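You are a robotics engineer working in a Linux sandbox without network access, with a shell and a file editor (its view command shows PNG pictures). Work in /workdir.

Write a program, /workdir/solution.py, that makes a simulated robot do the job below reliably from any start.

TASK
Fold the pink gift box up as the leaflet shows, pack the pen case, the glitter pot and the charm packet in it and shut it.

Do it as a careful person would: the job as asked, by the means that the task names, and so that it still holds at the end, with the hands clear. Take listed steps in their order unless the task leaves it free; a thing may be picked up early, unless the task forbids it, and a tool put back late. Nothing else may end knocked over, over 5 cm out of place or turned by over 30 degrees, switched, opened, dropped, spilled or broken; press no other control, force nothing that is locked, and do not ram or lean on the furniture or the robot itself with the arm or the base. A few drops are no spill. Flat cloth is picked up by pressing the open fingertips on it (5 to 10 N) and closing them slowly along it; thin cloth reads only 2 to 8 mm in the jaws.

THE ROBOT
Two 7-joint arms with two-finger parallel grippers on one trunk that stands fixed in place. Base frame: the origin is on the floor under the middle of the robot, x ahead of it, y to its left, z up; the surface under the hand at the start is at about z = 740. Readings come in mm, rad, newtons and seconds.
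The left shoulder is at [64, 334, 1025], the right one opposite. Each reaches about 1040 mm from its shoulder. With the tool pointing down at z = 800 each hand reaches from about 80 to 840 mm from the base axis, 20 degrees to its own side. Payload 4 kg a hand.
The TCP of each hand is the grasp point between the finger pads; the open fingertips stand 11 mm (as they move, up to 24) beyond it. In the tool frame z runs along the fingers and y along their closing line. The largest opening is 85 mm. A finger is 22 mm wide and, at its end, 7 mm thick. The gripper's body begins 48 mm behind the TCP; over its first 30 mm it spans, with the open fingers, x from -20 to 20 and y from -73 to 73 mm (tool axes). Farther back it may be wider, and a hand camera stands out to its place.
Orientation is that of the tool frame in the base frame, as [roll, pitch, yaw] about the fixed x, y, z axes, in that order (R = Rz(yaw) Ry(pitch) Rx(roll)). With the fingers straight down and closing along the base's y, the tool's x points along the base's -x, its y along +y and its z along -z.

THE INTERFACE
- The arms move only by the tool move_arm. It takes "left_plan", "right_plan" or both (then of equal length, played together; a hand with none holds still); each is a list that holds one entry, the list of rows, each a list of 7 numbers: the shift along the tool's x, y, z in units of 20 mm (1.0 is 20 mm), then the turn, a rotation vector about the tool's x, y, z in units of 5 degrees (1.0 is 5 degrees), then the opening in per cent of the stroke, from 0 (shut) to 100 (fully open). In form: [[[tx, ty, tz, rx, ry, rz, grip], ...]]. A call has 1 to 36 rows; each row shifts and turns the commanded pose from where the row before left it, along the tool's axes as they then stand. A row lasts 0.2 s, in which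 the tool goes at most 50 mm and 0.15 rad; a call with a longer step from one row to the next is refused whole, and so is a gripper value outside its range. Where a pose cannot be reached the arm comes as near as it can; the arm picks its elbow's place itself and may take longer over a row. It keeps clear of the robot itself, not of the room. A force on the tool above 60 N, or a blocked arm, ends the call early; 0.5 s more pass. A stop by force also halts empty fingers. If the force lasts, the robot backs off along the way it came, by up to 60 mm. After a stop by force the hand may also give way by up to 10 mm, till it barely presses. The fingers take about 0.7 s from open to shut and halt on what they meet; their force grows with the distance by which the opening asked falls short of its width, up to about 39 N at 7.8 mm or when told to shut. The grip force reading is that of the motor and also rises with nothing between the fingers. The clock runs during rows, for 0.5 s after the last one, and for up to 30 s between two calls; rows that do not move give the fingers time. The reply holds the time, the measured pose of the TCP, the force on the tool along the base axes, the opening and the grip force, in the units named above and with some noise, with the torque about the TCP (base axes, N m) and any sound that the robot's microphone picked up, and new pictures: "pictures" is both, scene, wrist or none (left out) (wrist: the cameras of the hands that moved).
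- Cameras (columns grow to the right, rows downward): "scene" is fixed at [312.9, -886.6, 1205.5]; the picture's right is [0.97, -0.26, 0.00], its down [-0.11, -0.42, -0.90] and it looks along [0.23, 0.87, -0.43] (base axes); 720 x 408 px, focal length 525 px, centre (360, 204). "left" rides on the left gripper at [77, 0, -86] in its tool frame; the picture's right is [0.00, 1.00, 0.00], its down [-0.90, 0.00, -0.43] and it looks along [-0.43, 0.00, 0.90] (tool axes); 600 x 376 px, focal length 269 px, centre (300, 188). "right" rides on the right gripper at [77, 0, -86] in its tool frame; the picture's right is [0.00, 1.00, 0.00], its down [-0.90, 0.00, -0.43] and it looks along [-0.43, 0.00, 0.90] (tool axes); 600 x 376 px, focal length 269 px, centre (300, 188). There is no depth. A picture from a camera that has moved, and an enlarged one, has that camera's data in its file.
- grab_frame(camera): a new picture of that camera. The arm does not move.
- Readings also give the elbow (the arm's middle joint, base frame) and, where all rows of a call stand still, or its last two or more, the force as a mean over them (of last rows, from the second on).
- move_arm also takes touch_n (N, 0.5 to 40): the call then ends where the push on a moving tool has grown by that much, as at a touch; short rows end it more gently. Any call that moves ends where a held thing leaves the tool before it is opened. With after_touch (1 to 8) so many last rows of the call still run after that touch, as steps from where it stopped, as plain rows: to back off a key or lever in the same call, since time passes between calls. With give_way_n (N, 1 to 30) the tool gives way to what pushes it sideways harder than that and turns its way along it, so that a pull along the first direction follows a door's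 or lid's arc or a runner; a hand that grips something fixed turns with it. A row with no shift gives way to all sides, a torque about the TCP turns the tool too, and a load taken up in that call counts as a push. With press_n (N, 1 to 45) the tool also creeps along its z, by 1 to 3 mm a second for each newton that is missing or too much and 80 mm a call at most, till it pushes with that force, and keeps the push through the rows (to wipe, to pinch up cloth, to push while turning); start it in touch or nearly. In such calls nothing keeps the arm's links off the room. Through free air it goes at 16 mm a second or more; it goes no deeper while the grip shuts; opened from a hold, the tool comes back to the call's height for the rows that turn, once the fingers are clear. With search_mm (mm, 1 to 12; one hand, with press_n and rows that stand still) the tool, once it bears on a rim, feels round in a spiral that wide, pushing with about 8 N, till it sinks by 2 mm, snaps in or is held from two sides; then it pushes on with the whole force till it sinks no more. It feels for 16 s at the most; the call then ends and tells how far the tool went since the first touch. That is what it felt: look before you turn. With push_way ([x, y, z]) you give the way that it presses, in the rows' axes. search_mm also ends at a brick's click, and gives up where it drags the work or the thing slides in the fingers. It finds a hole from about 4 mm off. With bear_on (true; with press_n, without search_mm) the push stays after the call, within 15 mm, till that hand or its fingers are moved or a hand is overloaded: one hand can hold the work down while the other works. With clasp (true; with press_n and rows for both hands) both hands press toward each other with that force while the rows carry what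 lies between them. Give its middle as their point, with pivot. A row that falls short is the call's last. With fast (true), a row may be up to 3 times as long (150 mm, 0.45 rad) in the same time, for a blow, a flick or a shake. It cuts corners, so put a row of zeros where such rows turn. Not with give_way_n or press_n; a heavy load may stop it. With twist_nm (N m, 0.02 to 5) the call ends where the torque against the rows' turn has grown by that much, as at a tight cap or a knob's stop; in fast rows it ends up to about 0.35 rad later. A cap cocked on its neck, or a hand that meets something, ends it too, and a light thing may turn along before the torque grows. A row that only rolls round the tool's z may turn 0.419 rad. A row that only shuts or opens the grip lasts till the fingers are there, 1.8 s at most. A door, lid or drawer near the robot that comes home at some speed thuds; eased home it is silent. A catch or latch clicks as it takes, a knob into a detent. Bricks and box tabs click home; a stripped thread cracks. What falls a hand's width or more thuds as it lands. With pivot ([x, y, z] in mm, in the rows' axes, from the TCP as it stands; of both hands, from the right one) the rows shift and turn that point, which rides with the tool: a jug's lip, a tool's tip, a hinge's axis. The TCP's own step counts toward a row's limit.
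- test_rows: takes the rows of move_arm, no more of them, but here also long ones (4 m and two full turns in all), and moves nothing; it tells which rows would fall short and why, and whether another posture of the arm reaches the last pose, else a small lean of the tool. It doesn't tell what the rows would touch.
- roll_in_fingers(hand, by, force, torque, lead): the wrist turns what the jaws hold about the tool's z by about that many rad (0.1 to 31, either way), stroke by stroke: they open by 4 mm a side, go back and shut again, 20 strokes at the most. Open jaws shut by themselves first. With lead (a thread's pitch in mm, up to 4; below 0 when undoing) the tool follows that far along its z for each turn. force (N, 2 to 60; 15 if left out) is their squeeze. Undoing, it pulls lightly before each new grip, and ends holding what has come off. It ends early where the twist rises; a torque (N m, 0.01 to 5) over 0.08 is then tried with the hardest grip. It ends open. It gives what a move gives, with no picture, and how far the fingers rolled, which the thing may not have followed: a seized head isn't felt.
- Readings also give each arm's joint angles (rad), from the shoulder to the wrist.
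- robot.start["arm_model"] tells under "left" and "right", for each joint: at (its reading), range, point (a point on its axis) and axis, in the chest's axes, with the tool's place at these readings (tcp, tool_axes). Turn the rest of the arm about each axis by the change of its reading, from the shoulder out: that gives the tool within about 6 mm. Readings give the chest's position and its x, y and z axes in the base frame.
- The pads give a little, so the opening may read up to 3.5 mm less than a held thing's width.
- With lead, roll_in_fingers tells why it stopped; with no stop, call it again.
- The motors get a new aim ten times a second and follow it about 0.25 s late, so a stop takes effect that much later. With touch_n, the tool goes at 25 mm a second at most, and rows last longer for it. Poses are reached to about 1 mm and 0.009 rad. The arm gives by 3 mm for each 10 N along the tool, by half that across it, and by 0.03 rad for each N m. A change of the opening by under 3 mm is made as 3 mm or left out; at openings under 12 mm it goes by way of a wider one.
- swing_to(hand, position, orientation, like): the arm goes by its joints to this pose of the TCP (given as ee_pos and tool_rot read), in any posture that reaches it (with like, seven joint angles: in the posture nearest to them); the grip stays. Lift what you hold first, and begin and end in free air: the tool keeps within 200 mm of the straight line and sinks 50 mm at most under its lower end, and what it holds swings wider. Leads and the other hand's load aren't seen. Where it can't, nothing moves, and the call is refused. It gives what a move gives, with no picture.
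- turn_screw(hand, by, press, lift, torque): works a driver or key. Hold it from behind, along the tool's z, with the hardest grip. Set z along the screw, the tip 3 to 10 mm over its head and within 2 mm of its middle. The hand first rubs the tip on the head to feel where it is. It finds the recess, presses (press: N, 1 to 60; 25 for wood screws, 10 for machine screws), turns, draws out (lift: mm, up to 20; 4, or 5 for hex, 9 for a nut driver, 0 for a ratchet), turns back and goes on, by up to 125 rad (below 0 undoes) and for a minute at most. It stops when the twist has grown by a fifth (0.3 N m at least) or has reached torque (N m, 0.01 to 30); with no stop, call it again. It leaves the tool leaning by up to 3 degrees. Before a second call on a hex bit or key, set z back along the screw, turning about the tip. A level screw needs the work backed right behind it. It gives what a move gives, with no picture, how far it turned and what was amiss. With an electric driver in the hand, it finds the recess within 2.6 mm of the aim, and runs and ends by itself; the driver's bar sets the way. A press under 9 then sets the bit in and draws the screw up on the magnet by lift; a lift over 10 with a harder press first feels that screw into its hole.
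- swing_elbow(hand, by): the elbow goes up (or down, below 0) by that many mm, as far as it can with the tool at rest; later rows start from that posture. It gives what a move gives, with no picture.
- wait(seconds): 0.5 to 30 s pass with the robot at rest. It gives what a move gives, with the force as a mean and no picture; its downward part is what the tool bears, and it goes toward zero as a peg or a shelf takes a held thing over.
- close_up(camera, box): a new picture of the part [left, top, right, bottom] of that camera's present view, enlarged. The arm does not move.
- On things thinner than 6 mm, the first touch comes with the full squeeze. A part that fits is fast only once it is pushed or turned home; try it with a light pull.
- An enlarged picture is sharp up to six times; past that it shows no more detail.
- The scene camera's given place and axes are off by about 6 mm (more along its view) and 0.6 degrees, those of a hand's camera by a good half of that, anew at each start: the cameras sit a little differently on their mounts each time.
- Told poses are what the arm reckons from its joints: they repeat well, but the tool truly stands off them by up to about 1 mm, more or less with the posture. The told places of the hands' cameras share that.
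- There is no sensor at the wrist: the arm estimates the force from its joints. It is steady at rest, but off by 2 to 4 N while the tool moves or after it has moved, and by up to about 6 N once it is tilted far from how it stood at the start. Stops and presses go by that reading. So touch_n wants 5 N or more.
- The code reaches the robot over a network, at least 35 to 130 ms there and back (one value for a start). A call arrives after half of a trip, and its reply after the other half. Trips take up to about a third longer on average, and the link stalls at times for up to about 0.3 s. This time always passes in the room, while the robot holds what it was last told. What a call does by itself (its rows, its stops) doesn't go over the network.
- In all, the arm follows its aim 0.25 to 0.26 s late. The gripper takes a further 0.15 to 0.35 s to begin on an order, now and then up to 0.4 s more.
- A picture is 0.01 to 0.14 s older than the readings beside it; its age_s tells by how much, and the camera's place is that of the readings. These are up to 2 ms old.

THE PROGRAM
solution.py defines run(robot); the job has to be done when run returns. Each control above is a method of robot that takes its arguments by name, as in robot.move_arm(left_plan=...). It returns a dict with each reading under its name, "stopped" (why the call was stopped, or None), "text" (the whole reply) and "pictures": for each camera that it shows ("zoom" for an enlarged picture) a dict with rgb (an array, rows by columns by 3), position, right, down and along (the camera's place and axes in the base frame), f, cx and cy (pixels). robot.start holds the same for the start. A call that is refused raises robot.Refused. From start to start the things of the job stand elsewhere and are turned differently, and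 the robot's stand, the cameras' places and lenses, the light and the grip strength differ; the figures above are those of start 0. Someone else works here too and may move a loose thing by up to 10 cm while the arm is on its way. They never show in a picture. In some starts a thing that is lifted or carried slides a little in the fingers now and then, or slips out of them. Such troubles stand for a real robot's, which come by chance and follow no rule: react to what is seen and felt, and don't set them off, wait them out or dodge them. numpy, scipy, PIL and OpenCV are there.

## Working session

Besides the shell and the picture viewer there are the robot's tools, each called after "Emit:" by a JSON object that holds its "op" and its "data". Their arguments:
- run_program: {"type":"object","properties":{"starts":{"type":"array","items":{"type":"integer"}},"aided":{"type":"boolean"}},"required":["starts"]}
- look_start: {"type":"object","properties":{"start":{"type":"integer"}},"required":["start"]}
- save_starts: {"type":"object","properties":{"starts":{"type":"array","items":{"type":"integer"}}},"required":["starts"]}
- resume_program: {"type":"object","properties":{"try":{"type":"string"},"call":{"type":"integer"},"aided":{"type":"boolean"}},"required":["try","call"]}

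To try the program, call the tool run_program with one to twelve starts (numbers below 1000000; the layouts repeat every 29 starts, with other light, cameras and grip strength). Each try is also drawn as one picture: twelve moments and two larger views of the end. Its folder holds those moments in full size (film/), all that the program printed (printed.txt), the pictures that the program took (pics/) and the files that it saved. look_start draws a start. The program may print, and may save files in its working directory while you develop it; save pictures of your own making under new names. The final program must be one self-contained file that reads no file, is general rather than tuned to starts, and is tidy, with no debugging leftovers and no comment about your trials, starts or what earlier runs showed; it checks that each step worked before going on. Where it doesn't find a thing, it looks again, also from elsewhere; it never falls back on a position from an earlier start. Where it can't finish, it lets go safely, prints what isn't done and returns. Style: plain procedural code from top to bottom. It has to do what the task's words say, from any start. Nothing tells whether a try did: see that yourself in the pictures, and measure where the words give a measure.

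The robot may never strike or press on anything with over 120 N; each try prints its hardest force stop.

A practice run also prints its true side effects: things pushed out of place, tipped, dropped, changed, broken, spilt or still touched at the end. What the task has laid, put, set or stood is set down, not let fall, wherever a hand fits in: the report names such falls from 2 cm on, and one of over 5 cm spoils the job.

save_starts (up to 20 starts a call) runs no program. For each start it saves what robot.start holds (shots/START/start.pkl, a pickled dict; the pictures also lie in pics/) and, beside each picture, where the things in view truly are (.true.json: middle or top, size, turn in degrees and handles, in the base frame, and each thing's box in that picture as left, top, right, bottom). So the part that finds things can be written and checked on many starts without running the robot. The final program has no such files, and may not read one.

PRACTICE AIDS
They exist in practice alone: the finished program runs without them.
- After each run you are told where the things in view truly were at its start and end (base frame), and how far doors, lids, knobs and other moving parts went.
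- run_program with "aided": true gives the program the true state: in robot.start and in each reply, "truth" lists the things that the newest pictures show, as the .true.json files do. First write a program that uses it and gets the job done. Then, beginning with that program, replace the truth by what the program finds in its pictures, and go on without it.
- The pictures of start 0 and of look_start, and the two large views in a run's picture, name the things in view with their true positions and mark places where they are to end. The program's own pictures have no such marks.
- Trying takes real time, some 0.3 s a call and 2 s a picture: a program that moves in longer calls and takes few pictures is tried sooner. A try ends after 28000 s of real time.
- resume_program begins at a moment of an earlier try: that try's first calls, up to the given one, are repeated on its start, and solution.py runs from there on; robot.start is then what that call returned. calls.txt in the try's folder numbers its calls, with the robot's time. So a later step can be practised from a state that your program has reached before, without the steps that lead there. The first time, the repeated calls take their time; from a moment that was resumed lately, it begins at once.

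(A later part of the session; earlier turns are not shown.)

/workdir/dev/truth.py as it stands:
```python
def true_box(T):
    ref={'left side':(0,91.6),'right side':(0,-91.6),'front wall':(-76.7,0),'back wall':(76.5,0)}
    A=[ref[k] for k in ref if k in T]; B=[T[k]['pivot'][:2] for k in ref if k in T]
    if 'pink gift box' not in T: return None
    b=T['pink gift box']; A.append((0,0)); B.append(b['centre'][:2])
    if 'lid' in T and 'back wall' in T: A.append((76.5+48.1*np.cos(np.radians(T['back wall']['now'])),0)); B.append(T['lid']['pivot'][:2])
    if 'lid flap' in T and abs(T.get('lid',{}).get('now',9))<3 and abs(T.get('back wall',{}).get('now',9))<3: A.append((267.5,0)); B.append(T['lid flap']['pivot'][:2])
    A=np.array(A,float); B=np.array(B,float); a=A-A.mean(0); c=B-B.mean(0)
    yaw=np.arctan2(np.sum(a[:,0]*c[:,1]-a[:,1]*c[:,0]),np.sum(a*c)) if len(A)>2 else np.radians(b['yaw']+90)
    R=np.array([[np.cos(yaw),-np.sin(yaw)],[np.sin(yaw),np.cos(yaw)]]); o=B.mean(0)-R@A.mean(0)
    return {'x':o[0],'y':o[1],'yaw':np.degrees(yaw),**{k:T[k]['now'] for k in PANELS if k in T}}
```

Emit:
{"op": "run_program", "data": {"starts": [232,233,234,235,236,238,240,241,243,244], "aided": true}}

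```text
start 232: the program ran to its end; ended at 1679 s after 883 calls; force stops 0; side effects: order charm was dropped, not set down; charm packet was let fall 6 cm into its place; picture: runs/081_start232/film.png
truly, at the start (base frame, mm): pink gift box middle [453.0, -145.0, 741.0], turned -104.0 degrees; pen case middle [521.0, 144.0, 749.0], turned -24.0 degrees; pink gift box inside top [455.0, -145.0, 743.0], turned -104.0 degrees; glitter pot middle [384.0, -390.0, 750.0], turned -68.0 degrees; charm packet middle [494.0, -411.0, 749.0], turned -113.0 degrees; pink gift box left front ear middle [382.0, -8.0, 741.0], turned to -0.0 degrees (shut 90.0, open 0.0); pink gift box left side middle [482.0, -33.0, 741.0], turned to 0.0 degrees (shut 90.0, open 0.0); pink gift box front wall middle [355.0, -120.0, 741.0], turned to -0.0 degrees (shut 90.0, open 0.0); pink gift box wall top middle [329.0, -113.0, 741.0], turned to -0.0 degrees (shut 90.0, open 0.0); pink gift box inner wall middle [303.0, -106.0, 741.0], turned to 0.0 degrees (shut 90.0, open 0.0); pink gift box left back ear middle [579.0, -58.0, 741.0], turned to 0.0 degrees (shut 90.0, open 0.0); pink gift box right front ear middle [325.0, -231.0, 741.0], turned to -0.0 degrees (shut 90.0, open 0.0); pink gift box back wall middle [551.0, -170.0, 741.0], turned to -0.0 degrees (shut 90.0, open 0.0); pink gift box right side middle [424.0, -257.0, 741.0], turned to 0.0 degrees (shut 90.0, open 0.0); pink gift box right back ear middle [522.0, -282.0, 741.0], turned to 0.0 degrees (shut 90.0, open 0.0); pink gift box left lid wing middle [672.0, -92.0, 741.0], turned to 0.0 degrees (shut 90.0, open 0.0)
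truly, at the end (base frame, mm): pink gift box middle [406.0, -174.0, 741.0], turned -90.0 degrees; pen case middle [449.0, -175.0, 752.0], turned 0.0 degrees; pink gift box inside top [408.0, -174.0, 743.0], turned -90.0 degrees; glitter pot middle [383.0, -138.0, 753.0], turned -68.0 degrees; charm packet middle [404.0, -195.0, 752.0], turned 90.0 degrees; pink gift box left side middle [406.0, -83.0, 766.0], turned to 91.0 degrees (shut 90.0, open 0.0); pink gift box right side middle [406.0, -265.0, 766.0], turned to 91.3 degrees (shut 90.0, open 0.0); pink gift box left lid wing middle [562.0, -89.0, 837.0], turned to 93.9 degrees (shut 90.0, open 0.0); pink gift box right lid wing middle [561.0, -260.0, 837.0], turned to 95.2 degrees (shut 90.0, open 0.0); pink gift box left back ear middle [477.0, -111.0, 765.0], turned to 93.9 degrees (shut 90.0, open 0.0); pink gift box right back ear middle [478.0, -239.0, 765.0], turned to 92.3 degrees (shut 90.0, open 0.0); pink gift box wall top middle [332.0, -174.0, 790.0], turned to 90.1 degrees (shut 90.0, open 0.0); pink gift box inner wall middle [336.0, -174.0, 766.0], turned to 89.0 degrees (shut 90.0, open 0.0); pink gift box front wall middle [329.0, -174.0, 766.0], turned to 89.4 degrees (shut 90.0, open 0.0); pink gift box lid flap middle [622.0, -175.0, 889.0], turned to 54.0 degrees (shut 90.0, open 0.0); pink gift box lid middle [571.0, -175.0, 822.0], turned to -0.0 degrees (shut 90.0, open 0.0)
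truly, parts that move: pink gift box left front ear turns from 90 (shut) to 0 (open) degrees: -0 at the start, -77.6 to 159.8 on the way, 89.6 at the end; pink gift box left side turns from 90 (shut) to 0 (open) degrees: 0 at the start, -0.1 to 160.5 on the way, 91 at the end; pink gift box front wall turns from 90 (shut) to 0 (open) degrees: -0 at the start, -0 to 90.7 on the way, 89.4 at the end; pink gift box wall top turns from 90 (shut) to 0 (open) degrees: -0 at the start, -0 to 98 on the way, 90.1 at the end; pink gift box inner wall turns from 90 (shut) to 0 (open) degrees: 0 at the start, -1.4 to 109.7 on the way, 89 at the end; pink gift box left back ear turns from 90 (shut) to 0 (open) degrees: 0 at the start, -77.5 to 160.6 on the way, 93.9 at the end; pink gift box right front ear turns from 90 (shut) to 0 (open) degrees: -0 at the start, -78.9 to 161.2 on the way, 89.6 at the end; pink gift box back wall turns from 90 (shut) to 0 (open) degrees: -0 at the start, -0.7 to 91.3 on the way, 42.2 at the end

start 233: the program ran to its end; ended at 1241 s after 540 calls; force stops 0; side effects: order charm was dropped, not set down; charm packet was let fall 5 cm into its place; picture: runs/081_start233/film.png
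truly, at the start (base frame, mm): pink gift box middle [554.0, -119.0, 741.0], turned -126.0 degrees; pen case middle [566.0, 242.0, 749.0], turned 111.0 degrees; pink gift box inside top [556.0, -120.0, 743.0], turned -126.0 degrees; glitter pot middle [425.0, -336.0, 750.0], turned -88.0 degrees; charm packet middle [525.0, -341.0, 749.0], turned -82.0 degrees; pink gift box left front ear middle [539.0, 35.0, 741.0], turned to -0.0 degrees (shut 90.0, open 0.0); pink gift box left side middle [622.0, -25.0, 741.0], turned to 0.0 degrees (shut 90.0, open 0.0); pink gift box wall top middle [450.0, -44.0, 741.0], turned to -0.0 degrees (shut 90.0, open 0.0); pink gift box inner wall middle [429.0, -28.0, 741.0], turned to 0.0 degrees (shut 90.0, open 0.0); pink gift box front wall middle [473.0, -60.0, 741.0], turned to -0.0 degrees (shut 90.0, open 0.0); pink gift box right back ear middle [568.0, -271.0, 741.0], turned to 0.0 degrees (shut 90.0, open 0.0); pink gift box left back ear middle [703.0, -84.0, 741.0], turned to 0.0 degrees (shut 90.0, open 0.0); pink gift box right lid wing middle [655.0, -321.0, 741.0], turned to 0.0 degrees (shut 90.0, open 0.0); pink gift box right side middle [487.0, -213.0, 741.0], turned to 0.0 degrees (shut 90.0, open 0.0); pink gift box right front ear middle [404.0, -153.0, 741.0], turned to -0.0 degrees (shut 90.0, open 0.0); pink gift box back wall middle [636.0, -178.0, 741.0], turned to -0.0 degrees (shut 90.0, open 0.0)
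truly, at the end (base frame, mm): pink gift box right lid wing middle [409.0, -197.0, 768.0], turned to 93.4 degrees (shut 90.0, open 0.0); pink gift box left lid wing middle [410.0, -26.0, 768.0], turned to 94.4 degrees (shut 90.0, open 0.0); pink gift box left side middle [405.0, -20.0, 766.0], turned to 90.1 degrees (shut 90.0, open 0.0); pink gift box right side middle [404.0, -203.0, 766.0], turned to 90.1 degrees (shut 90.0, open 0.0); pink gift box lid middle [412.0, -111.0, 787.0], turned to 94.5 degrees (shut 90.0, open 0.0); pink gift box wall top middle [331.0, -111.0, 790.0], turned to 90.6 degrees (shut 90.0, open 0.0); pink gift box inner wall middle [335.0, -111.0, 766.0], turned to 88.6 degrees (shut 90.0, open 0.0); pink gift box lid flap middle [340.0, -111.0, 765.0], turned to 85.2 degrees (shut 90.0, open 0.0); pink gift box back wall middle [482.0, -111.0, 766.0], turned to 87.6 degrees (shut 90.0, open 0.0); pink gift box front wall middle [328.0, -111.0, 766.0], turned to 89.4 degrees (shut 90.0, open 0.0)
truly, parts that move: pink gift box left front ear turns from 90 (shut) to 0 (open) degrees: -0 at the start, -77.7 to 160.2 on the way, 89.6 at the end; pink gift box left side turns from 90 (shut) to 0 (open) degrees: 0 at the start, -0.1 to 160.5 on the way, 90.1 at the end; pink gift box wall top turns from 90 (shut) to 0 (open) degrees: -0 at the start, -0 to 97.5 on the way, 90.6 at the end; pink gift box inner wall turns from 90 (shut) to 0 (open) degrees: 0 at the start, 0 to 104.4 on the way, 88.6 at the end; pink gift box front wall turns from 90 (shut) to 0 (open) degrees: -0 at the start, -0 to 90.9 on the way, 89.4 at the end; pink gift box right back ear turns from 90 (shut) to 0 (open) degrees: 0 at the start, -78.4 to 159.2 on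 the way, 90.2 at the end; pink gift box left back ear turns from 90 (shut) to 0 (open) degrees: 0 at the start, -77.6 to 158.3 on the way, 90.1 at the end; pink gift box right lid wing turns from 90 (shut) to 0 (open) degrees: 0 at the start, 0 to 156.7 on the way, 93.4 at the end

start 234: the program ran to its end; ended at 1160 s after 536 calls; force stops 0; side effects: pen case was let fall 3 cm into its place; picture: runs/081_start234/film.png
truly, at the start (base frame, mm): pink gift box middle [547.0, -167.0, 741.0], turned -60.0 degrees; pen case middle [506.0, 144.0, 749.0], turned -78.0 degrees; pink gift box inside top [548.0, -166.0, 743.0], turned -60.0 degrees; glitter pot middle [423.0, -399.0, 750.0], turned -92.0 degrees; charm packet middle [538.0, -404.0, 749.0], turned -88.0 degrees; pink gift box left back ear middle [576.0, -16.0, 741.0], turned to 0.0 degrees (shut 90.0, open 0.0); pink gift box left side middle [489.0, -66.0, 741.0], turned to 0.0 degrees (shut 90.0, open 0.0); pink gift box left lid wing middle [667.0, 24.0, 741.0], turned to 0.0 degrees (shut 90.0, open 0.0); pink gift box back wall middle [634.0, -116.0, 741.0], turned to -0.0 degrees (shut 90.0, open 0.0); pink gift box right front ear middle [516.0, -318.0, 741.0], turned to -0.0 degrees (shut 90.0, open 0.0); pink gift box lid middle [717.0, -68.0, 741.0], turned to 0.0 degrees (shut 90.0, open 0.0); pink gift box left front ear middle [400.0, -118.0, 741.0], turned to -0.0 degrees (shut 90.0, open 0.0); pink gift box front wall middle [459.0, -217.0, 741.0], turned to -0.0 degrees (shut 90.0, open 0.0); pink gift box lid flap middle [795.0, -23.0, 741.0], turned to 0.0 degrees (shut 90.0, open 0.0); folded purple t-shirt middle [830.0, -580.0, 771.0], turned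 -89.0 degrees; pink gift box right side middle [605.0, -267.0, 741.0], turned to 0.0 degrees (shut 90.0, open 0.0)
truly, at the end (base frame, mm): pink gift box middle [405.0, -167.0, 741.0], turned -91.0 degrees; pen case middle [438.0, -123.0, 781.0], turned 179.0 degrees; pink gift box inside top [407.0, -167.0, 743.0], turned -91.0 degrees; glitter pot middle [423.0, -399.0, 750.0], turned -92.0 degrees; charm packet middle [538.0, -404.0, 749.0], turned -88.0 degrees; pink gift box right side middle [404.0, -258.0, 766.0], turned to 90.8 degrees (shut 90.0, open 0.0); pink gift box left side middle [406.0, -76.0, 766.0], turned to 90.9 degrees (shut 90.0, open 0.0); pink gift box right lid wing middle [559.0, -253.0, 838.0], turned to 95.3 degrees (shut 90.0, open 0.0); pink gift box left lid wing middle [561.0, -82.0, 838.0], turned to 93.1 degrees (shut 90.0, open 0.0); pink gift box right back ear middle [477.0, -232.0, 765.0], turned to 91.0 degrees (shut 90.0, open 0.0); pink gift box left back ear middle [478.0, -103.0, 765.0], turned to 92.7 degrees (shut 90.0, open 0.0); pink gift box wall top middle [332.0, -166.0, 789.0], turned to 91.7 degrees (shut 90.0, open 0.0); pink gift box inner wall middle [335.0, -166.0, 766.0], turned to 87.4 degrees (shut 90.0, open 0.0); pink gift box front wall middle [328.0, -166.0, 766.0], turned to 89.4 degrees (shut 90.0, open 0.0); pink gift box lid flap middle [621.0, -169.0, 890.0], turned to 53.8 degrees (shut 90.0, open 0.0); pink gift box lid middle [570.0, -168.0, 822.0], turned to 0.2 degrees (shut 90.0, open 0.0)
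truly, parts that move: pink gift box left back ear turns from 90 (shut) to 0 (open) degrees: 0 at the start, -77 to 159.8 on the way, 92.7 at the end; pink gift box left side turns from 90 (shut) to 0 (open) degrees: 0 at the start, -0.2 to 160.3 on the way, 90.9 at the end; pink gift box left lid wing turns from 90 (shut) to 0 (open) degrees: 0 at the start, 0 to 156.1 on the way, 93.1 at the end; pink gift box back wall turns from 90 (shut) to 0 (open) degrees: -0 at the start, -0.8 to 90.6 on the way, 42.3 at the end; pink gift box right front ear turns from 90 (shut) to 0 (open) degrees: -0 at the start, -78.7 to 159 on the way, 89.6 at the end; pink gift box lid turns from 90 (shut) to 0 (open) degrees: 0 at the start, -0.2 to 0.7 on the way, 0.2 at the end; pink gift box left front ear turns from 90 (shut) to 0 (open) degrees: -0 at the start, -77 to 159.4 on the way, 89.6 at the end; pink gift box front wall turns from 90 (shut) to 0 (open) degrees: -0 at the start, -0 to 90.9 on the way, 89.4 at the end

start 235: the program ran to its end; ended at 1158 s after 488 calls; force stops 0; side effects: order charm was dropped, not set down; charm packet was let fall 7 cm into its place; picture: runs/081_start235/film.png
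truly, at the start (base frame, mm): pink gift box middle [399.0, -90.0, 741.0], turned -84.0 degrees; pen case middle [470.0, 241.0, 749.0], turned 104.0 degrees; pink gift box inside top [401.0, -90.0, 743.0], turned -84.0 degrees; glitter pot middle [359.0, -302.0, 750.0], turned -95.0 degrees; charm packet middle [428.0, -294.0, 749.0], turned -98.0 degrees; pink gift box left back ear middle [486.0, 36.0, 741.0], turned to 0.0 degrees (shut 90.0, open 0.0); pink gift box left lid wing middle [586.0, 36.0, 741.0], turned to 0.0 degrees (shut 90.0, open 0.0); pink gift box right side middle [412.0, -205.0, 741.0], turned to 0.0 degrees (shut 90.0, open 0.0); pink gift box right back ear middle [512.0, -194.0, 741.0], turned to 0.0 degrees (shut 90.0, open 0.0); pink gift box left side middle [387.0, 25.0, 741.0], turned to 0.0 degrees (shut 90.0, open 0.0); pink gift box lid middle [594.0, -69.0, 741.0], turned to 0.0 degrees (shut 90.0, open 0.0); pink gift box back wall middle [500.0, -79.0, 741.0], turned to -0.0 degrees (shut 90.0, open 0.0); pink gift box right front ear middle [310.0, -216.0, 741.0], turned to -0.0 degrees (shut 90.0, open 0.0); pink gift box right lid wing middle [609.0, -173.0, 741.0], turned to 0.0 degrees (shut 90.0, open 0.0); pink gift box lid flap middle [685.0, -59.0, 741.0], turned to 0.0 degrees (shut 90.0, open 0.0); pink gift box left front ear middle [285.0, 14.0, 741.0], turned to -0.0 degrees (shut 90.0, open 0.0)
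truly, at the end (base frame, mm): pink gift box middle [373.0, -69.0, 741.0], turned -90.0 degrees; pink gift box left lid wing middle [377.0, 16.0, 770.0], turned to 95.3 degrees (shut 90.0, open 0.0); pink gift box right lid wing middle [378.0, -155.0, 770.0], turned to 93.5 degrees (shut 90.0, open 0.0); pink gift box left side middle [372.0, 22.0, 766.0], turned to 91.2 degrees (shut 90.0, open 0.0); pink gift box right side middle [373.0, -160.0, 766.0], turned to 91.4 degrees (shut 90.0, open 0.0); pink gift box lid middle [380.0, -69.0, 788.0], turned to 93.7 degrees (shut 90.0, open 0.0); pink gift box wall top middle [299.0, -69.0, 789.0], turned to 91.7 degrees (shut 90.0, open 0.0); pink gift box lid flap middle [308.0, -69.0, 767.0], turned to 86.0 degrees (shut 90.0, open 0.0); pink gift box inner wall middle [303.0, -69.0, 766.0], turned to 87.5 degrees (shut 90.0, open 0.0); pink gift box back wall middle [450.0, -69.0, 766.0], turned to 87.6 degrees (shut 90.0, open 0.0); pink gift box front wall middle [296.0, -69.0, 766.0], turned to 89.4 degrees (shut 90.0, open 0.0)
truly, parts that move: pink gift box left back ear turns from 90 (shut) to 0 (open) degrees: 0 at the start, -77.9 to 157 on the way, 91.1 at the end; pink gift box left lid wing turns from 90 (shut) to 0 (open) degrees: 0 at the start, 0 to 160.1 on the way, 95.3 at the end; pink gift box right side turns from 90 (shut) to 0 (open) degrees: 0 at the start, 0 to 160.9 on the way, 91.4 at the end; pink gift box right back ear turns from 90 (shut) to 0 (open) degrees: 0 at the start, -78.8 to 159.8 on the way, 91.2 at the end; pink gift box left side turns from 90 (shut) to 0 (open) degrees: 0 at the start, -0.1 to 160.6 on the way, 91.2 at the end; pink gift box lid turns from 90 (shut)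 to 0 (open) degrees: 0 at the start, -0.2 to 93.7 on the way, 93.7 at the end; pink gift box back wall turns from 90 (shut) to 0 (open) degrees: -0 at the start, -0.9 to 90.9 on the way, 87.6 at the end; pink gift box right front ear turns from 90 (shut) to 0 (open) degrees: -0 at the start, -78.9 to 160.1 on the way, 89.6 at the end

start 236: the program ran to its end; ended at 1148 s after 490 calls; force stops 0; side effects: glitter pot was let fall 4 cm into its place; picture: runs/081_start236/film.png
truly, at the start (base frame, mm): pink gift box middle [472.0, 29.0, 741.0], turned -73.0 degrees; pen case middle [482.0, 355.0, 749.0], turned -17.0 degrees; pink gift box inside top [473.0, 29.0, 743.0], turned -73.0 degrees; glitter pot middle [391.0, -180.0, 750.0], turned -102.0 degrees; charm packet middle [504.0, -225.0, 749.0], turned -102.0 degrees; pink gift box left back ear middle [534.0, 168.0, 741.0], turned to 0.0 degrees (shut 90.0, open 0.0); pink gift box left side middle [438.0, 139.0, 741.0], turned to 0.0 degrees (shut 90.0, open 0.0); pink gift box left lid wing middle [632.0, 187.0, 741.0], turned to 0.0 degrees (shut 90.0, open 0.0); pink gift box back wall middle [568.0, 58.0, 741.0], turned to -0.0 degrees (shut 90.0, open 0.0); pink gift box left front ear middle [340.0, 110.0, 741.0], turned to -0.0 degrees (shut 90.0, open 0.0); pink gift box lid middle [660.0, 85.0, 741.0], turned to 0.0 degrees (shut 90.0, open 0.0); pink gift box right front ear middle [407.0, -111.0, 741.0], turned to -0.0 degrees (shut 90.0, open 0.0); pink gift box front wall middle [375.0, 0.0, 741.0], turned to -0.0 degrees (shut 90.0, open 0.0); pink gift box right side middle [505.0, -82.0, 741.0], turned to 0.0 degrees (shut 90.0, open 0.0); pink gift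 box lid flap middle [747.0, 111.0, 741.0], turned to 0.0 degrees (shut 90.0, open 0.0); pink gift box wall top middle [349.0, -8.0, 741.0], turned to -0.0 degrees (shut 90.0, open 0.0)
truly, at the end (base frame, mm): pink gift box right lid wing middle [411.0, -50.0, 771.0], turned to 93.2 degrees (shut 90.0, open 0.0); pink gift box left lid wing middle [411.0, 122.0, 771.0], turned to 93.2 degrees (shut 90.0, open 0.0); pink gift box right side middle [407.0, -55.0, 766.0], turned to 91.3 degrees (shut 90.0, open 0.0); pink gift box left side middle [407.0, 127.0, 766.0], turned to 91.3 degrees (shut 90.0, open 0.0); pink gift box lid middle [414.0, 36.0, 790.0], turned to 92.4 degrees (shut 90.0, open 0.0); pink gift box wall top middle [334.0, 36.0, 789.0], turned to 91.6 degrees (shut 90.0, open 0.0); pink gift box lid flap middle [342.0, 36.0, 770.0], turned to 87.2 degrees (shut 90.0, open 0.0); pink gift box inner wall middle [337.0, 36.0, 766.0], turned to 87.6 degrees (shut 90.0, open 0.0); pink gift box front wall middle [330.0, 36.0, 766.0], turned to 89.4 degrees (shut 90.0, open 0.0); pink gift box back wall middle [485.0, 37.0, 766.0], turned to 87.4 degrees (shut 90.0, open 0.0)
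truly, parts that move: pink gift box left back ear turns from 90 (shut) to 0 (open) degrees: 0 at the start, -77.8 to 159.1 on the way, 91 at the end; pink gift box left side turns from 90 (shut) to 0 (open) degrees: 0 at the start, -0.1 to 160.6 on the way, 91.3 at the end; pink gift box left lid wing turns from 90 (shut) to 0 (open) degrees: 0 at the start, 0 to 156.4 on the way, 93.2 at the end; pink gift box back wall turns from 90 (shut) to 0 (open) degrees: -0 at the start, -0.2 to 91.3 on the way, 87.4 at the end; pink gift box left front ear turns from 90 (shut) to 0 (open) degrees: -0 at the start, -77.8 to 159.9 on the way, 89.6 at the end; pink gift box lid turns from 90 (shut) to 0 (open) degrees: 0 at the start, -0.2 to 92.4 on the way, 92.4 at the end; pink gift box right front ear turns from 90 (shut) to 0 (open) degrees: -0 at the start, -78.5 to 161.6 on the way, 89.6 at the end; pink gift box front wall turns from 90 (shut) to 0 (open) degrees: -0 at the start, -0 to 91.2 on the way, 89.4 at the end

start 238: the program ran to its end; ended at 1339 s after 583 calls; force stops 0; side effects: pen case was let fall 4 cm into its place; picture: runs/081_start238/film.png
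truly, at the start (base frame, mm): pink gift box middle [594.0, 44.0, 741.0], turned -114.0 degrees; pen case middle [573.0, 338.0, 749.0], turned -44.0 degrees; pink gift box inside top [595.0, 43.0, 743.0], turned -114.0 degrees; glitter pot middle [467.0, -228.0, 750.0], turned -118.0 degrees; charm packet middle [594.0, -262.0, 749.0], turned -88.0 degrees; pink gift box left front ear middle [546.0, 191.0, 741.0], turned to -0.0 degrees (shut 90.0, open 0.0); pink gift box inner wall middle [451.0, 106.0, 741.0], turned to 0.0 degrees (shut 90.0, open 0.0); pink gift box wall top middle [476.0, 95.0, 741.0], turned to -0.0 degrees (shut 90.0, open 0.0); pink gift box front wall middle [501.0, 84.0, 741.0], turned to -0.0 degrees (shut 90.0, open 0.0); pink gift box left side middle [640.0, 150.0, 741.0], turned to 0.0 degrees (shut 90.0, open 0.0); pink gift box right side middle [547.0, -62.0, 741.0], turned to 0.0 degrees (shut 90.0, open 0.0); pink gift box right back ear middle [639.0, -102.0, 741.0], turned to 0.0 degrees (shut 90.0, open 0.0); pink gift box right front ear middle [453.0, -21.0, 741.0], turned to -0.0 degrees (shut 90.0, open 0.0); pink gift box left back ear middle [732.0, 110.0, 741.0], turned to 0.0 degrees (shut 90.0, open 0.0); pink gift box right lid wing middle [734.0, -132.0, 741.0], turned to 0.0 degrees (shut 90.0, open 0.0); pink gift box back wall middle [686.0, 4.0, 741.0], turned to -0.0 degrees (shut 90.0, open 0.0)
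truly, at the end (base frame, mm): pink gift box middle [428.0, -80.0, 741.0], turned -90.0 degrees; pen case middle [460.0, -49.0, 778.0], turned -1.0 degrees; pink gift box inside top [430.0, -80.0, 743.0], turned -90.0 degrees; glitter pot middle [467.0, -228.0, 750.0], turned -118.0 degrees; charm packet middle [594.0, -262.0, 749.0], turned -88.0 degrees; pink gift box right side middle [428.0, -171.0, 766.0], turned to 91.3 degrees (shut 90.0, open 0.0); pink gift box left side middle [428.0, 11.0, 766.0], turned to 91.1 degrees (shut 90.0, open 0.0); pink gift box right lid wing middle [585.0, -165.0, 836.0], turned to 94.3 degrees (shut 90.0, open 0.0); pink gift box left lid wing middle [585.0, 6.0, 836.0], turned to 95.2 degrees (shut 90.0, open 0.0); pink gift box left back ear middle [500.0, -16.0, 765.0], turned to 92.3 degrees (shut 90.0, open 0.0); pink gift box right back ear middle [500.0, -144.0, 765.0], turned to 92.2 degrees (shut 90.0, open 0.0); pink gift box wall top middle [355.0, -80.0, 790.0], turned to 86.6 degrees (shut 90.0, open 0.0); pink gift box inner wall middle [358.0, -80.0, 766.0], turned to 92.5 degrees (shut 90.0, open 0.0); pink gift box front wall middle [351.0, -80.0, 766.0], turned to 89.4 degrees (shut 90.0, open 0.0); pink gift box lid flap middle [647.0, -79.0, 887.0], turned to 54.2 degrees (shut 90.0, open 0.0); pink gift box lid middle [595.0, -79.0, 820.0], turned to -0.3 degrees (shut 90.0, open 0.0)
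truly, parts that move: pink gift box left front ear turns from 90 (shut) to 0 (open) degrees: -0 at the start, -77.8 to 159.1 on the way, 89.6 at the end; pink gift box inner wall turns from 90 (shut) to 0 (open) degrees: 0 at the start, -0.3 to 109.6 on the way, 92.5 at the end; pink gift box wall top turns from 90 (shut) to 0 (open) degrees: -0 at the start, -0 to 96.9 on the way, 86.6 at the end; pink gift box front wall turns from 90 (shut) to 0 (open) degrees: -0 at the start, -0 to 91 on the way, 89.4 at the end; pink gift box left side turns from 90 (shut) to 0 (open) degrees: 0 at the start, -0.1 to 160.6 on the way, 91.1 at the end; pink gift box right side turns from 90 (shut) to 0 (open) degrees: 0 at the start, -0.1 to 160.4 on the way, 91.3 at the end; pink gift box right back ear turns from 90 (shut) to 0 (open) degrees: 0 at the start, -77.2 to 158.6 on the way, 92.2 at the end; pink gift box right front ear turns from 90 (shut) to 0 (open) degrees: -0 at the start, -77.2 to 160.6 on the way, 89.6 at the end

start 240: the program ran to its end; ended at 1154 s after 495 calls; force stops 0; side effects: order charm was dropped, not set down; charm packet was let fall 6 cm into its place; picture: runs/081_start240/film.png
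truly, at the start (base frame, mm): pink gift box middle [469.0, -149.0, 741.0], turned -109.0 degrees; pen case middle [497.0, 142.0, 749.0], turned 52.0 degrees; pink gift box inside top [470.0, -150.0, 743.0], turned -109.0 degrees; glitter pot middle [379.0, -391.0, 750.0], turned -57.0 degrees; charm packet middle [473.0, -405.0, 749.0], turned -93.0 degrees; pink gift box left front ear middle [410.0, -6.0, 741.0], turned to -0.0 degrees (shut 90.0, open 0.0); pink gift box wall top middle [348.0, -107.0, 741.0], turned to -0.0 degrees (shut 90.0, open 0.0); pink gift box inner wall middle [322.0, -98.0, 741.0], turned to 0.0 degrees (shut 90.0, open 0.0); pink gift box front wall middle [374.0, -116.0, 741.0], turned to -0.0 degrees (shut 90.0, open 0.0); pink gift box left side middle [507.0, -40.0, 741.0], turned to 0.0 degrees (shut 90.0, open 0.0); pink gift box right back ear middle [525.0, -291.0, 741.0], turned to 0.0 degrees (shut 90.0, open 0.0); pink gift box right side middle [430.0, -258.0, 741.0], turned to 0.0 degrees (shut 90.0, open 0.0); pink gift box right lid wing middle [622.0, -314.0, 741.0], turned to 0.0 degrees (shut 90.0, open 0.0); pink gift box right front ear middle [334.0, -224.0, 741.0], turned to -0.0 degrees (shut 90.0, open 0.0); pink gift box left back ear middle [602.0, -73.0, 741.0], turned to 0.0 degrees (shut 90.0, open 0.0); pink gift box back wall middle [564.0, -182.0, 741.0], turned to -0.0 degrees (shut 90.0, open 0.0)
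truly, at the end (base frame, mm): pink gift box right lid wing middle [410.0, -195.0, 768.0], turned to 94.7 degrees (shut 90.0, open 0.0); pink gift box left lid wing middle [410.0, -24.0, 768.0], turned to 94.4 degrees (shut 90.0, open 0.0); pink gift box right side middle [406.0, -201.0, 766.0], turned to 91.4 degrees (shut 90.0, open 0.0); pink gift box left side middle [405.0, -19.0, 766.0], turned to 91.0 degrees (shut 90.0, open 0.0); pink gift box lid middle [412.0, -110.0, 786.0], turned to 95.0 degrees (shut 90.0, open 0.0); pink gift box wall top middle [332.0, -110.0, 790.0], turned to 90.5 degrees (shut 90.0, open 0.0); pink gift box inner wall middle [336.0, -110.0, 766.0], turned to 88.7 degrees (shut 90.0, open 0.0); pink gift box front wall middle [328.0, -110.0, 766.0], turned to 89.4 degrees (shut 90.0, open 0.0); pink gift box back wall middle [483.0, -109.0, 766.0], turned to 87.6 degrees (shut 90.0, open 0.0)
truly, parts that move: pink gift box left front ear turns from 90 (shut) to 0 (open) degrees: -0 at the start, -77.6 to 159.3 on the way, 89.6 at the end; pink gift box wall top turns from 90 (shut) to 0 (open) degrees: -0 at the start, -0 to 97.9 on the way, 90.5 at the end; pink gift box inner wall turns from 90 (shut) to 0 (open) degrees: 0 at the start, 0 to 109.3 on the way, 88.7 at the end; pink gift box front wall turns from 90 (shut) to 0 (open) degrees: -0 at the start, -0 to 91.1 on the way, 89.4 at the end; pink gift box left side turns from 90 (shut) to 0 (open) degrees: 0 at the start, -0.2 to 160.5 on the way, 91 at the end; pink gift box right back ear turns from 90 (shut) to 0 (open) degrees: 0 at the start, -78.8 to 159.7 on the way, 91.2 at the end; pink gift box right side turns from 90 (shut) to 0 (open) degrees: 0 at the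 start, -0.1 to 160.9 on the way, 91.4 at the end; pink gift box right lid wing turns from 90 (shut) to 0 (open) degrees: 0 at the start, 0 to 158.8 on the way, 94.7 at the end

start 241: the program ran to its end; ended at 1132 s after 485 calls; force stops 0; side effects: order pot was dropped, not set down; glitter pot was let fall 6 cm into its place; picture: runs/081_start241/film.png
truly, at the start (base frame, mm): pink gift box middle [450.0, 100.0, 741.0], turned -54.0 degrees; pen case middle [421.0, 348.0, 749.0], turned -72.0 degrees; pink gift box inside top [452.0, 101.0, 743.0], turned -54.0 degrees; glitter pot middle [417.0, -193.0, 750.0], turned -94.0 degrees; charm packet middle [542.0, -189.0, 749.0], turned -79.0 degrees; pink gift box right front ear middle [434.0, -54.0, 741.0], turned to -0.0 degrees (shut 90.0, open 0.0); pink gift box right side middle [518.0, 6.0, 741.0], turned to 0.0 degrees (shut 90.0, open 0.0); pink gift box left back ear middle [465.0, 252.0, 741.0], turned to 0.0 degrees (shut 90.0, open 0.0); pink gift box left lid wing middle [551.0, 301.0, 741.0], turned to 0.0 degrees (shut 90.0, open 0.0); pink gift box left side middle [383.0, 194.0, 741.0], turned to 0.0 degrees (shut 90.0, open 0.0); pink gift box back wall middle [532.0, 158.0, 741.0], turned to -0.0 degrees (shut 90.0, open 0.0); pink gift box right back ear middle [599.0, 64.0, 741.0], turned to 0.0 degrees (shut 90.0, open 0.0); pink gift box lid middle [610.0, 214.0, 741.0], turned to 0.0 degrees (shut 90.0, open 0.0); pink gift box front wall middle [368.0, 41.0, 741.0], turned to -0.0 degrees (shut 90.0, open 0.0); pink gift box wall top middle [346.0, 25.0, 741.0], turned to -0.0 degrees (shut 90.0, open 0.0); pink gift box inner wall middle [324.0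, 10.0, 741.0], turned to -0.0 degrees (shut 90.0, open 0.0)
truly, at the end (base frame, mm): pink gift box right lid wing middle [407.0, 13.0, 768.0], turned to 95.9 degrees (shut 90.0, open 0.0); pink gift box left lid wing middle [407.0, 184.0, 768.0], turned to 93.4 degrees (shut 90.0, open 0.0); pink gift box right side middle [402.0, 7.0, 766.0], turned to 91.0 degrees (shut 90.0, open 0.0); pink gift box left side middle [402.0, 190.0, 766.0], turned to 91.3 degrees (shut 90.0, open 0.0); pink gift box lid middle [409.0, 99.0, 787.0], turned to 94.6 degrees (shut 90.0, open 0.0); pink gift box wall top middle [329.0, 99.0, 789.0], turned to 92.0 degrees (shut 90.0, open 0.0); pink gift box inner wall middle [333.0, 99.0, 766.0], turned to 87.1 degrees (shut 90.0, open 0.0); pink gift box lid flap middle [337.0, 99.0, 764.0], turned to 85.1 degrees (shut 90.0, open 0.0); pink gift box back wall middle [480.0, 99.0, 766.0], turned to 87.6 degrees (shut 90.0, open 0.0); pink gift box front wall middle [326.0, 99.0, 766.0], turned to 89.4 degrees (shut 90.0, open 0.0)
truly, parts that move: pink gift box right front ear turns from 90 (shut) to 0 (open) degrees: -0 at the start, -78.9 to 158.2 on the way, 89.6 at the end; pink gift box right side turns from 90 (shut) to 0 (open) degrees: 0 at the start, -0.2 to 161.1 on the way, 91 at the end; pink gift box left back ear turns from 90 (shut) to 0 (open) degrees: 0 at the start, -78.6 to 158.7 on the way, 90.6 at the end; pink gift box left lid wing turns from 90 (shut) to 0 (open) degrees: 0 at the start, 0 to 156.7 on the way, 93.4 at the end; pink gift box left side turns from 90 (shut) to 0 (open) degrees: 0 at the start, -0.2 to 160.8 on the way, 91.3 at the end; pink gift box back wall turns from 90 (shut) to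 0 (open) degrees: -0 at the start, -0.2 to 91.3 on the way, 87.6 at the end; pink gift box right back ear turns from 90 (shut) to 0 (open) degrees: 0 at the start, -78.8 to 152.6 on the way, 90 at the end; pink gift box lid turns from 90 (shut) to 0 (open) degrees: 0 at the start, -0.2 to 94.6 on the way, 94.6 at the end

start 243: the program ran to its end; ended at 1115 s after 473 calls; force stops 0; side effects: none; picture: runs/081_start243/film.png
truly, at the start (base frame, mm): pink gift box middle [394.0, -50.0, 741.0], turned -101.0 degrees; pen case middle [343.0, 191.0, 749.0], turned -143.0 degrees; pink gift box inside top [396.0, -51.0, 743.0], turned -101.0 degrees; glitter pot middle [369.0, -388.0, 750.0], turned -101.0 degrees; charm packet middle [449.0, -416.0, 749.0], turned -107.0 degrees; pink gift box left side middle [416.0, 63.0, 741.0], turned to 0.0 degrees (shut 90.0, open 0.0); pink gift box left front ear middle [315.0, 83.0, 741.0], turned to -0.0 degrees (shut 90.0, open 0.0); pink gift box front wall middle [295.0, -31.0, 741.0], turned to -0.0 degrees (shut 90.0, open 0.0); pink gift box wall top middle [268.0, -26.0, 741.0], turned to -0.0 degrees (shut 90.0, open 0.0); pink gift box left back ear middle [514.0, 44.0, 741.0], turned to 0.0 degrees (shut 90.0, open 0.0); pink gift box inner wall middle [242.0, -21.0, 741.0], turned to 0.0 degrees (shut 90.0, open 0.0); pink gift box right lid wing middle [570.0, -191.0, 741.0], turned to 0.0 degrees (shut 90.0, open 0.0); pink gift box back wall middle [493.0, -69.0, 741.0], turned to -0.0 degrees (shut 90.0, open 0.0); pink gift box right back ear middle [471.0, -182.0, 741.0], turned to 0.0 degrees (shut 90.0, open 0.0); pink gift box right side middle [372.0, -164.0,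 741.0], turned to 0.0 degrees (shut 90.0, open 0.0); folded purple t-shirt middle [730.0, -579.0, 771.0], turned -89.0 degrees
truly, at the end (base frame, mm): pink gift box left lid wing middle [377.0, 10.0, 769.0], turned to 92.8 degrees (shut 90.0, open 0.0); pink gift box right lid wing middle [377.0, -162.0, 769.0], turned to 93.7 degrees (shut 90.0, open 0.0); pink gift box left side middle [373.0, 14.0, 766.0], turned to 91.1 degrees (shut 90.0, open 0.0); pink gift box right side middle [372.0, -167.0, 766.0], turned to 91.3 degrees (shut 90.0, open 0.0); pink gift box lid middle [380.0, -77.0, 787.0], turned to 94.4 degrees (shut 90.0, open 0.0); pink gift box wall top middle [299.0, -76.0, 789.0], turned to 91.9 degrees (shut 90.0, open 0.0); pink gift box lid flap middle [307.0, -77.0, 765.0], turned to 85.3 degrees (shut 90.0, open 0.0); pink gift box inner wall middle [303.0, -76.0, 766.0], turned to 87.3 degrees (shut 90.0, open 0.0); pink gift box front wall middle [296.0, -76.0, 766.0], turned to 89.4 degrees (shut 90.0, open 0.0); pink gift box back wall middle [450.0, -77.0, 766.0], turned to 87.6 degrees (shut 90.0, open 0.0)
truly, parts that move: pink gift box left side turns from 90 (shut) to 0 (open) degrees: 0 at the start, -0.1 to 160.8 on the way, 91.1 at the end; pink gift box left front ear turns from 90 (shut) to 0 (open) degrees: -0 at the start, -78.4 to 160 on the way, 89.6 at the end; pink gift box front wall turns from 90 (shut) to 0 (open) degrees: -0 at the start, -0 to 91.2 on the way, 89.4 at the end; pink gift box wall top turns from 90 (shut) to 0 (open) degrees: -0 at the start, -0 to 96.8 on the way, 91.9 at the end; pink gift box left back ear turns from 90 (shut) to 0 (open) degrees: 0 at the start, -78.4 to 158.4 on the way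, 90.7 at the end; pink gift box inner wall turns from 90 (shut) to 0 (open) degrees: 0 at the start, 0 to 109.1 on the way, 87.3 at the end; pink gift box right lid wing turns from 90 (shut) to 0 (open) degrees: 0 at the start, 0 to 157.2 on the way, 93.7 at the end; pink gift box back wall turns from 90 (shut) to 0 (open) degrees: -0 at the start, -0.3 to 91.3 on the way, 87.6 at the end

start 244: the program ran to its end; ended at 1017 s after 439 calls; force stops 0; side effects: glitter pot was let fall 5 cm into its place; picture: runs/081_start244/film.png
truly, at the start (base frame, mm): pink gift box middle [439.0, -52.0, 741.0], turned -94.0 degrees; pen case middle [464.0, 223.0, 749.0], turned -73.0 degrees; pink gift box inside top [441.0, -52.0, 743.0], turned -94.0 degrees; glitter pot middle [401.0, -352.0, 750.0], turned -89.0 degrees; charm packet middle [472.0, -328.0, 749.0], turned -71.0 degrees; pink gift box left back ear middle [547.0, 56.0, 741.0], turned to 0.0 degrees (shut 90.0, open 0.0); pink gift box right back ear middle [531.0, -175.0, 741.0], turned to 0.0 degrees (shut 90.0, open 0.0); pink gift box left side middle [448.0, 63.0, 741.0], turned to 0.0 degrees (shut 90.0, open 0.0); pink gift box right lid wing middle [630.0, -172.0, 741.0], turned to 0.0 degrees (shut 90.0, open 0.0); pink gift box left lid wing middle [646.0, 38.0, 741.0], turned to 0.0 degrees (shut 90.0, open 0.0); pink gift box right side middle [431.0, -168.0, 741.0], turned to 0.0 degrees (shut 90.0, open 0.0); pink gift box left front ear middle [345.0, 70.0, 741.0], turned to -0.0 degrees (shut 90.0, open 0.0); pink gift box back wall middle [540.0, -60.0, 741.0], turned to -0.0 degrees (shut 90.0, open 0.0); folded purple t-shirt middle [780.0, -529.0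, 771.0], turned -89.0 degrees; folded purple t-shirt middle [790.0, -525.0, 750.0], turned -91.0 degrees; pink gift box lid middle [635.0, -67.0, 741.0], turned to 0.0 degrees (shut 90.0, open 0.0)
truly, at the end (base frame, mm): pink gift box right lid wing middle [411.0, -138.0, 769.0], turned to 94.1 degrees (shut 90.0, open 0.0); pink gift box left lid wing middle [411.0, 33.0, 769.0], turned to 94.4 degrees (shut 90.0, open 0.0); pink gift box right side middle [406.0, -144.0, 766.0], turned to 91.4 degrees (shut 90.0, open 0.0); pink gift box left side middle [406.0, 38.0, 766.0], turned to 91.4 degrees (shut 90.0, open 0.0); pink gift box lid middle [413.0, -53.0, 787.0], turned to 94.4 degrees (shut 90.0, open 0.0); pink gift box wall top middle [333.0, -53.0, 789.0], turned to 91.4 degrees (shut 90.0, open 0.0); pink gift box inner wall middle [336.0, -53.0, 766.0], turned to 87.8 degrees (shut 90.0, open 0.0); pink gift box back wall middle [484.0, -53.0, 766.0], turned to 87.6 degrees (shut 90.0, open 0.0); pink gift box front wall middle [329.0, -53.0, 766.0], turned to 89.4 degrees (shut 90.0, open 0.0)
truly, parts that move: pink gift box left back ear turns from 90 (shut) to 0 (open) degrees: 0 at the start, -78.4 to 158 on the way, 91.1 at the end; pink gift box right back ear turns from 90 (shut) to 0 (open) degrees: 0 at the start, -78.8 to 157.6 on the way, 91.1 at the end; pink gift box left side turns from 90 (shut) to 0 (open) degrees: 0 at the start, 0 to 160.8 on the way, 91.4 at the end; pink gift box right lid wing turns from 90 (shut) to 0 (open) degrees: 0 at the start, 0 to 158 on the way, 94.1 at the end; pink gift box left lid wing turns from 90 (shut) to 0 (open) degrees: 0 at the start, 0 to 158.4 on the way, 94.4 at the end; pink gift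 box right side turns from 90 (shut) to 0 (open) degrees: 0 at the start, 0 to 160.9 on the way, 91.4 at the end; pink gift box left front ear turns from 90 (shut) to 0 (open) degrees: -0 at the start, -78.5 to 160.2 on the way, 89.6 at the end; pink gift box back wall turns from 90 (shut) to 0 (open) degrees: -0 at the start, -0.2 to 91.1 on the way, 87.6 at the end
```

```bash
cd /workdir; cat dev/lg.sh; cat dev/mk.sh; wc -l src/*.py; for s in 232 234 238; do echo == $s; grep -nE '^[a-zA-Z]|BAD|held thing|trouble' runs/081_start$s/log.txt | cut -c1-200 | tail -60; done
```

```text
# lg.sh run-prefix [grep pattern]
for d in /workdir/runs/$1*; do echo "#### $(basename $d)"; if [ -n "$2" ]; then grep -E "$2" $d/log.txt; else cat $d/log.txt; fi | cut -c1-200; done
cd /workdir; cat src/p[1-9].py > final.py
if [ "$1" = final ]; then cp final.py solution.py; else cat final.py dev/truth.py dev/hooks.py $@ > solution.py; fi
python3 -c "import ast;ast.parse(open('solution.py').read())"
  139 src/p1.py
  314 src/p2.py
  221 src/p3.py
  743 src/p4.py
   74 src/p5.py
 1491 total
== 232
1:PLAN {'pen case': [], 'charm packet': [1]}
85:DROPPED charm packet 1 -> (array([ -4., -20.,  12.]), 90, 180)
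91:TOPPLE charm packet [-160. -340.    0.] true (array([ -3., -20.,  12.]), 90, 180)
93:AFTER (array([ -3., -20.,  12.]), 90, 180)
99:pack the charm packet: not right yet
113:pack the charm packet: the charm packet does not keep its place
114:   s3 trouble t=1042 -2.0 1.0 0 {} F [ 1.  3. -0.] [ 0. -0.  2.] w
141:pack the charm packet: the charm packet does not keep its place
142:   s4 trouble t=1186 0.0 1.0 0 {} F [ 1. -0.  1.] [-1. -0.  0.] w
164:pack the charm packet: the charm packet does not keep its place
165:   s5 trouble t=1287 0.0 1.0 0 {} F [ 1. -0.  1.] [-1. -1.  2.] w
183:pack the charm packet: the charm packet does not keep its place
184:   s6 trouble t=1366 1.0 1.0 0 {} F [1. 0. 0.] [-0.  0. -0.] w
204:pack the charm packet: the charm packet does not keep its place
205:   s7 trouble t=1455 0.0 1.0 0 {} F [ 1. -0.  1.] [ 0. -0. -0.] w
225:pack the charm packet: the charm packet does not keep its place
226:   s8 trouble t=1547 0.0 1.0 0 {} F [ 1. -0.  0.] [0. 0. 0.] w
248:pack the charm packet: the charm packet does not keep its place
249:   s9 trouble t=1647 0.0 1.0 0 {} F [-1. -1.  2.] [-1. -0.  2.] w
255:Stopped: could not pack the charm packet. Not done: pack the charm packet, shut the box.
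256:   s10 trouble t=1671 0.0 1.0 0 {} F [1. 1. 0.] [ 1. -0.  2.] w
== 234
1:PLAN {'pen case': [-24], 'charm packet': [-4]}
52:fold the back wall: a move ended early: out of reach
53:   s1 trouble t=584 71.0 -0.0 0 {'BW': 86.2} F [-3. -2.  1.] [-2.  2. 30.] w
82:DROPPED pen case -24 -> (array([33., 44., 41.]), 180, 22)
85:pack the pen case: not right yet
86:LAY pen case [29. 49.  0.] -88 true (array([33., 44., 41.]), 180, 22)
87:pack the pen case: the left arm has no way there: it found no way there; nothing moved
88:   s3 trouble t=931 1.0 -1.0 0 {} F [ 1. -1. -1.] [-0.  2. -1.] w 48.4/0
94:LAY pen case [30. 46.  0.] -88 true (array([33., 43., 41.]), 180, 22)
95:pack the pen case: the left arm has no way there: it found no way there; nothing moved
96:   s4 trouble t=968 1.0 -1.0 0 {} F [-0.  0. -0.] [-1.  2.  0.] w 48.4/0
102:LAY pen case [30. 46.  0.] -88 true (array([33., 43., 41.]), 180, 22)
103:pack the pen case: the left arm has no way there: it found no way there; nothing moved
104:   s5 trouble t=1000 1.0 -1.0 0 {} F [ 0. -2. -1.] [-2.  1.  1.] w 48.0/0
110:LAY pen case [30. 46.  0.] -88 true (array([33., 44., 41.]), 180, 22)
111:pack the pen case: the left arm has no way there: it found no way there; nothing moved
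112:   s6 trouble t=1032 1.0 -1.0 0 {} F [ 1.  0. -0.] [-2.  2.  0.] w 48.0/0
118:LAY pen case [29. 47.  0.] -88 true (array([33., 44., 41.]), 180, 22)
119:pack the pen case: the left arm has no way there: it found no way there; nothing moved
120:   s7 trouble t=1063 0.0 -0.0 0 {} F [-0. -4.  1.] [-2.  2.  1.] w 48.4/0
126:LAY pen case [30. 46.  0.] -88 true (array([33., 43., 41.]), 180, 22)
127:pack the pen case: the left arm has no way there: it found no way there; nothing moved
128:   s8 trouble t=1095 0.0 -1.0 0 {} F [ 0. -1.  0.] [-1.  1.  0.] w 48.4/0
134:LAY pen case [30. 46.  0.] -88 true (array([33., 44., 41.]), 180, 22)
135:pack the pen case: the left arm has no way there: it found no way there; nothing moved
136:   s9 trouble t=1129 0.0 -1.0 0 {} F [-0. -1.  1.] [-2.  2. -0.] w 48.4/0
142:Stopped: could not pack the pen case. Not done: pack the pen case, pack the glitter pot, pack the charm packet, shut the box.
143:   s10 trouble t=1153 1.0 -1.0 0 {} F [-0. -2.  0.] [-0.  0. -1.] w
== 238
1:PLAN {'pen case': [-46], 'glitter pot': [8]}
72:DROPPED pen case -46 -> (array([33., 31., 39.]), -1, 20)
75:pack the pen case: not right yet
77:pack the pen case: a move ended early: out of reach
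78:   s2 trouble t=888 10.0 -2.0 0 {'IW': 89.2} F [ 1.  0. -1.] [-2.  0.  0.] w 10.0/0 9.7/32
89:LAY pen case [30. 32.  0.] -89 true (array([33., 31., 38.]), -1, 20)
91:pack the pen case: a move ended early: out of reach
92:   s3 trouble t=984 1.0 0.0 0 {'WT': 88.7} F [-1. -0.  0.] [-1. -0.  1.] w 48.3/0
94:the right hand is not clear yet: a move ended early: out of reach
105:LAY pen case [31. 32.  0.] -89 true (array([33., 30., 38.]), -1, 20)
107:pack the pen case: a move ended early: out of reach
108:   s4 trouble t=1072 0.0 -0.0 0 {'IW': 91.6} F [ 1.  0. -0.] [-1.  1.  0.] w 48.1/0
110:the right hand is not clear yet: a move ended early: out of reach
121:LAY pen case [30. 32.  0.] -89 true (array([32., 30., 38.]), -1, 20)
123:pack the pen case: a move ended early: out of reach
124:   s5 trouble t=1158 0.0 -0.0 0 {'WT': 86.6} F [0. 1. 1.] [-0. -0.  0.] w 48.3/0
126:the right hand is not clear yet: a move ended early: out of reach
132:LAY pen case [30. 31.  0.] -89 true (array([33., 30., 38.]), -1, 20)
134:pack the pen case: a move ended early: out of reach
135:   s6 trouble t=1205 1.0 -0.0 0 {} F [ 0.  1. -1.] [-1.  1.  1.] w 48.1/0
137:the right hand is not clear yet: a move ended early: out of reach
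143:LAY pen case [30. 31.  0.] -89 true (array([33., 30., 38.]), -1, 20)
145:pack the pen case: a move ended early: out of reach
146:   s7 trouble t=1252 1.0 -0.0 0 {} F [-0.  1. -1.] [-1.  1.  1.] w 47.5/0
148:the right hand is not clear yet: a move ended early: out of reach
154:LAY pen case [30. 31.  0.] -89 true (array([33., 30., 38.]), -1, 20)
156:pack the pen case: a move ended early: out of reach
157:   s8 trouble t=1299 1.0 -0.0 0 {} F [ 1. -1. -1.] [-0.  1.  0.] w 48.3/0
159:the right hand is not clear yet: a move ended early: out of reach
165:Stopped: could not pack the pen case. Not done: pack the pen case, pack the glitter pot, pack the charm packet, shut the box.
166:   s9 trouble t=1331 1.0 -0.0 0 {} F [ 0. -1. -2.] [ 1.  0. -1.] w
```

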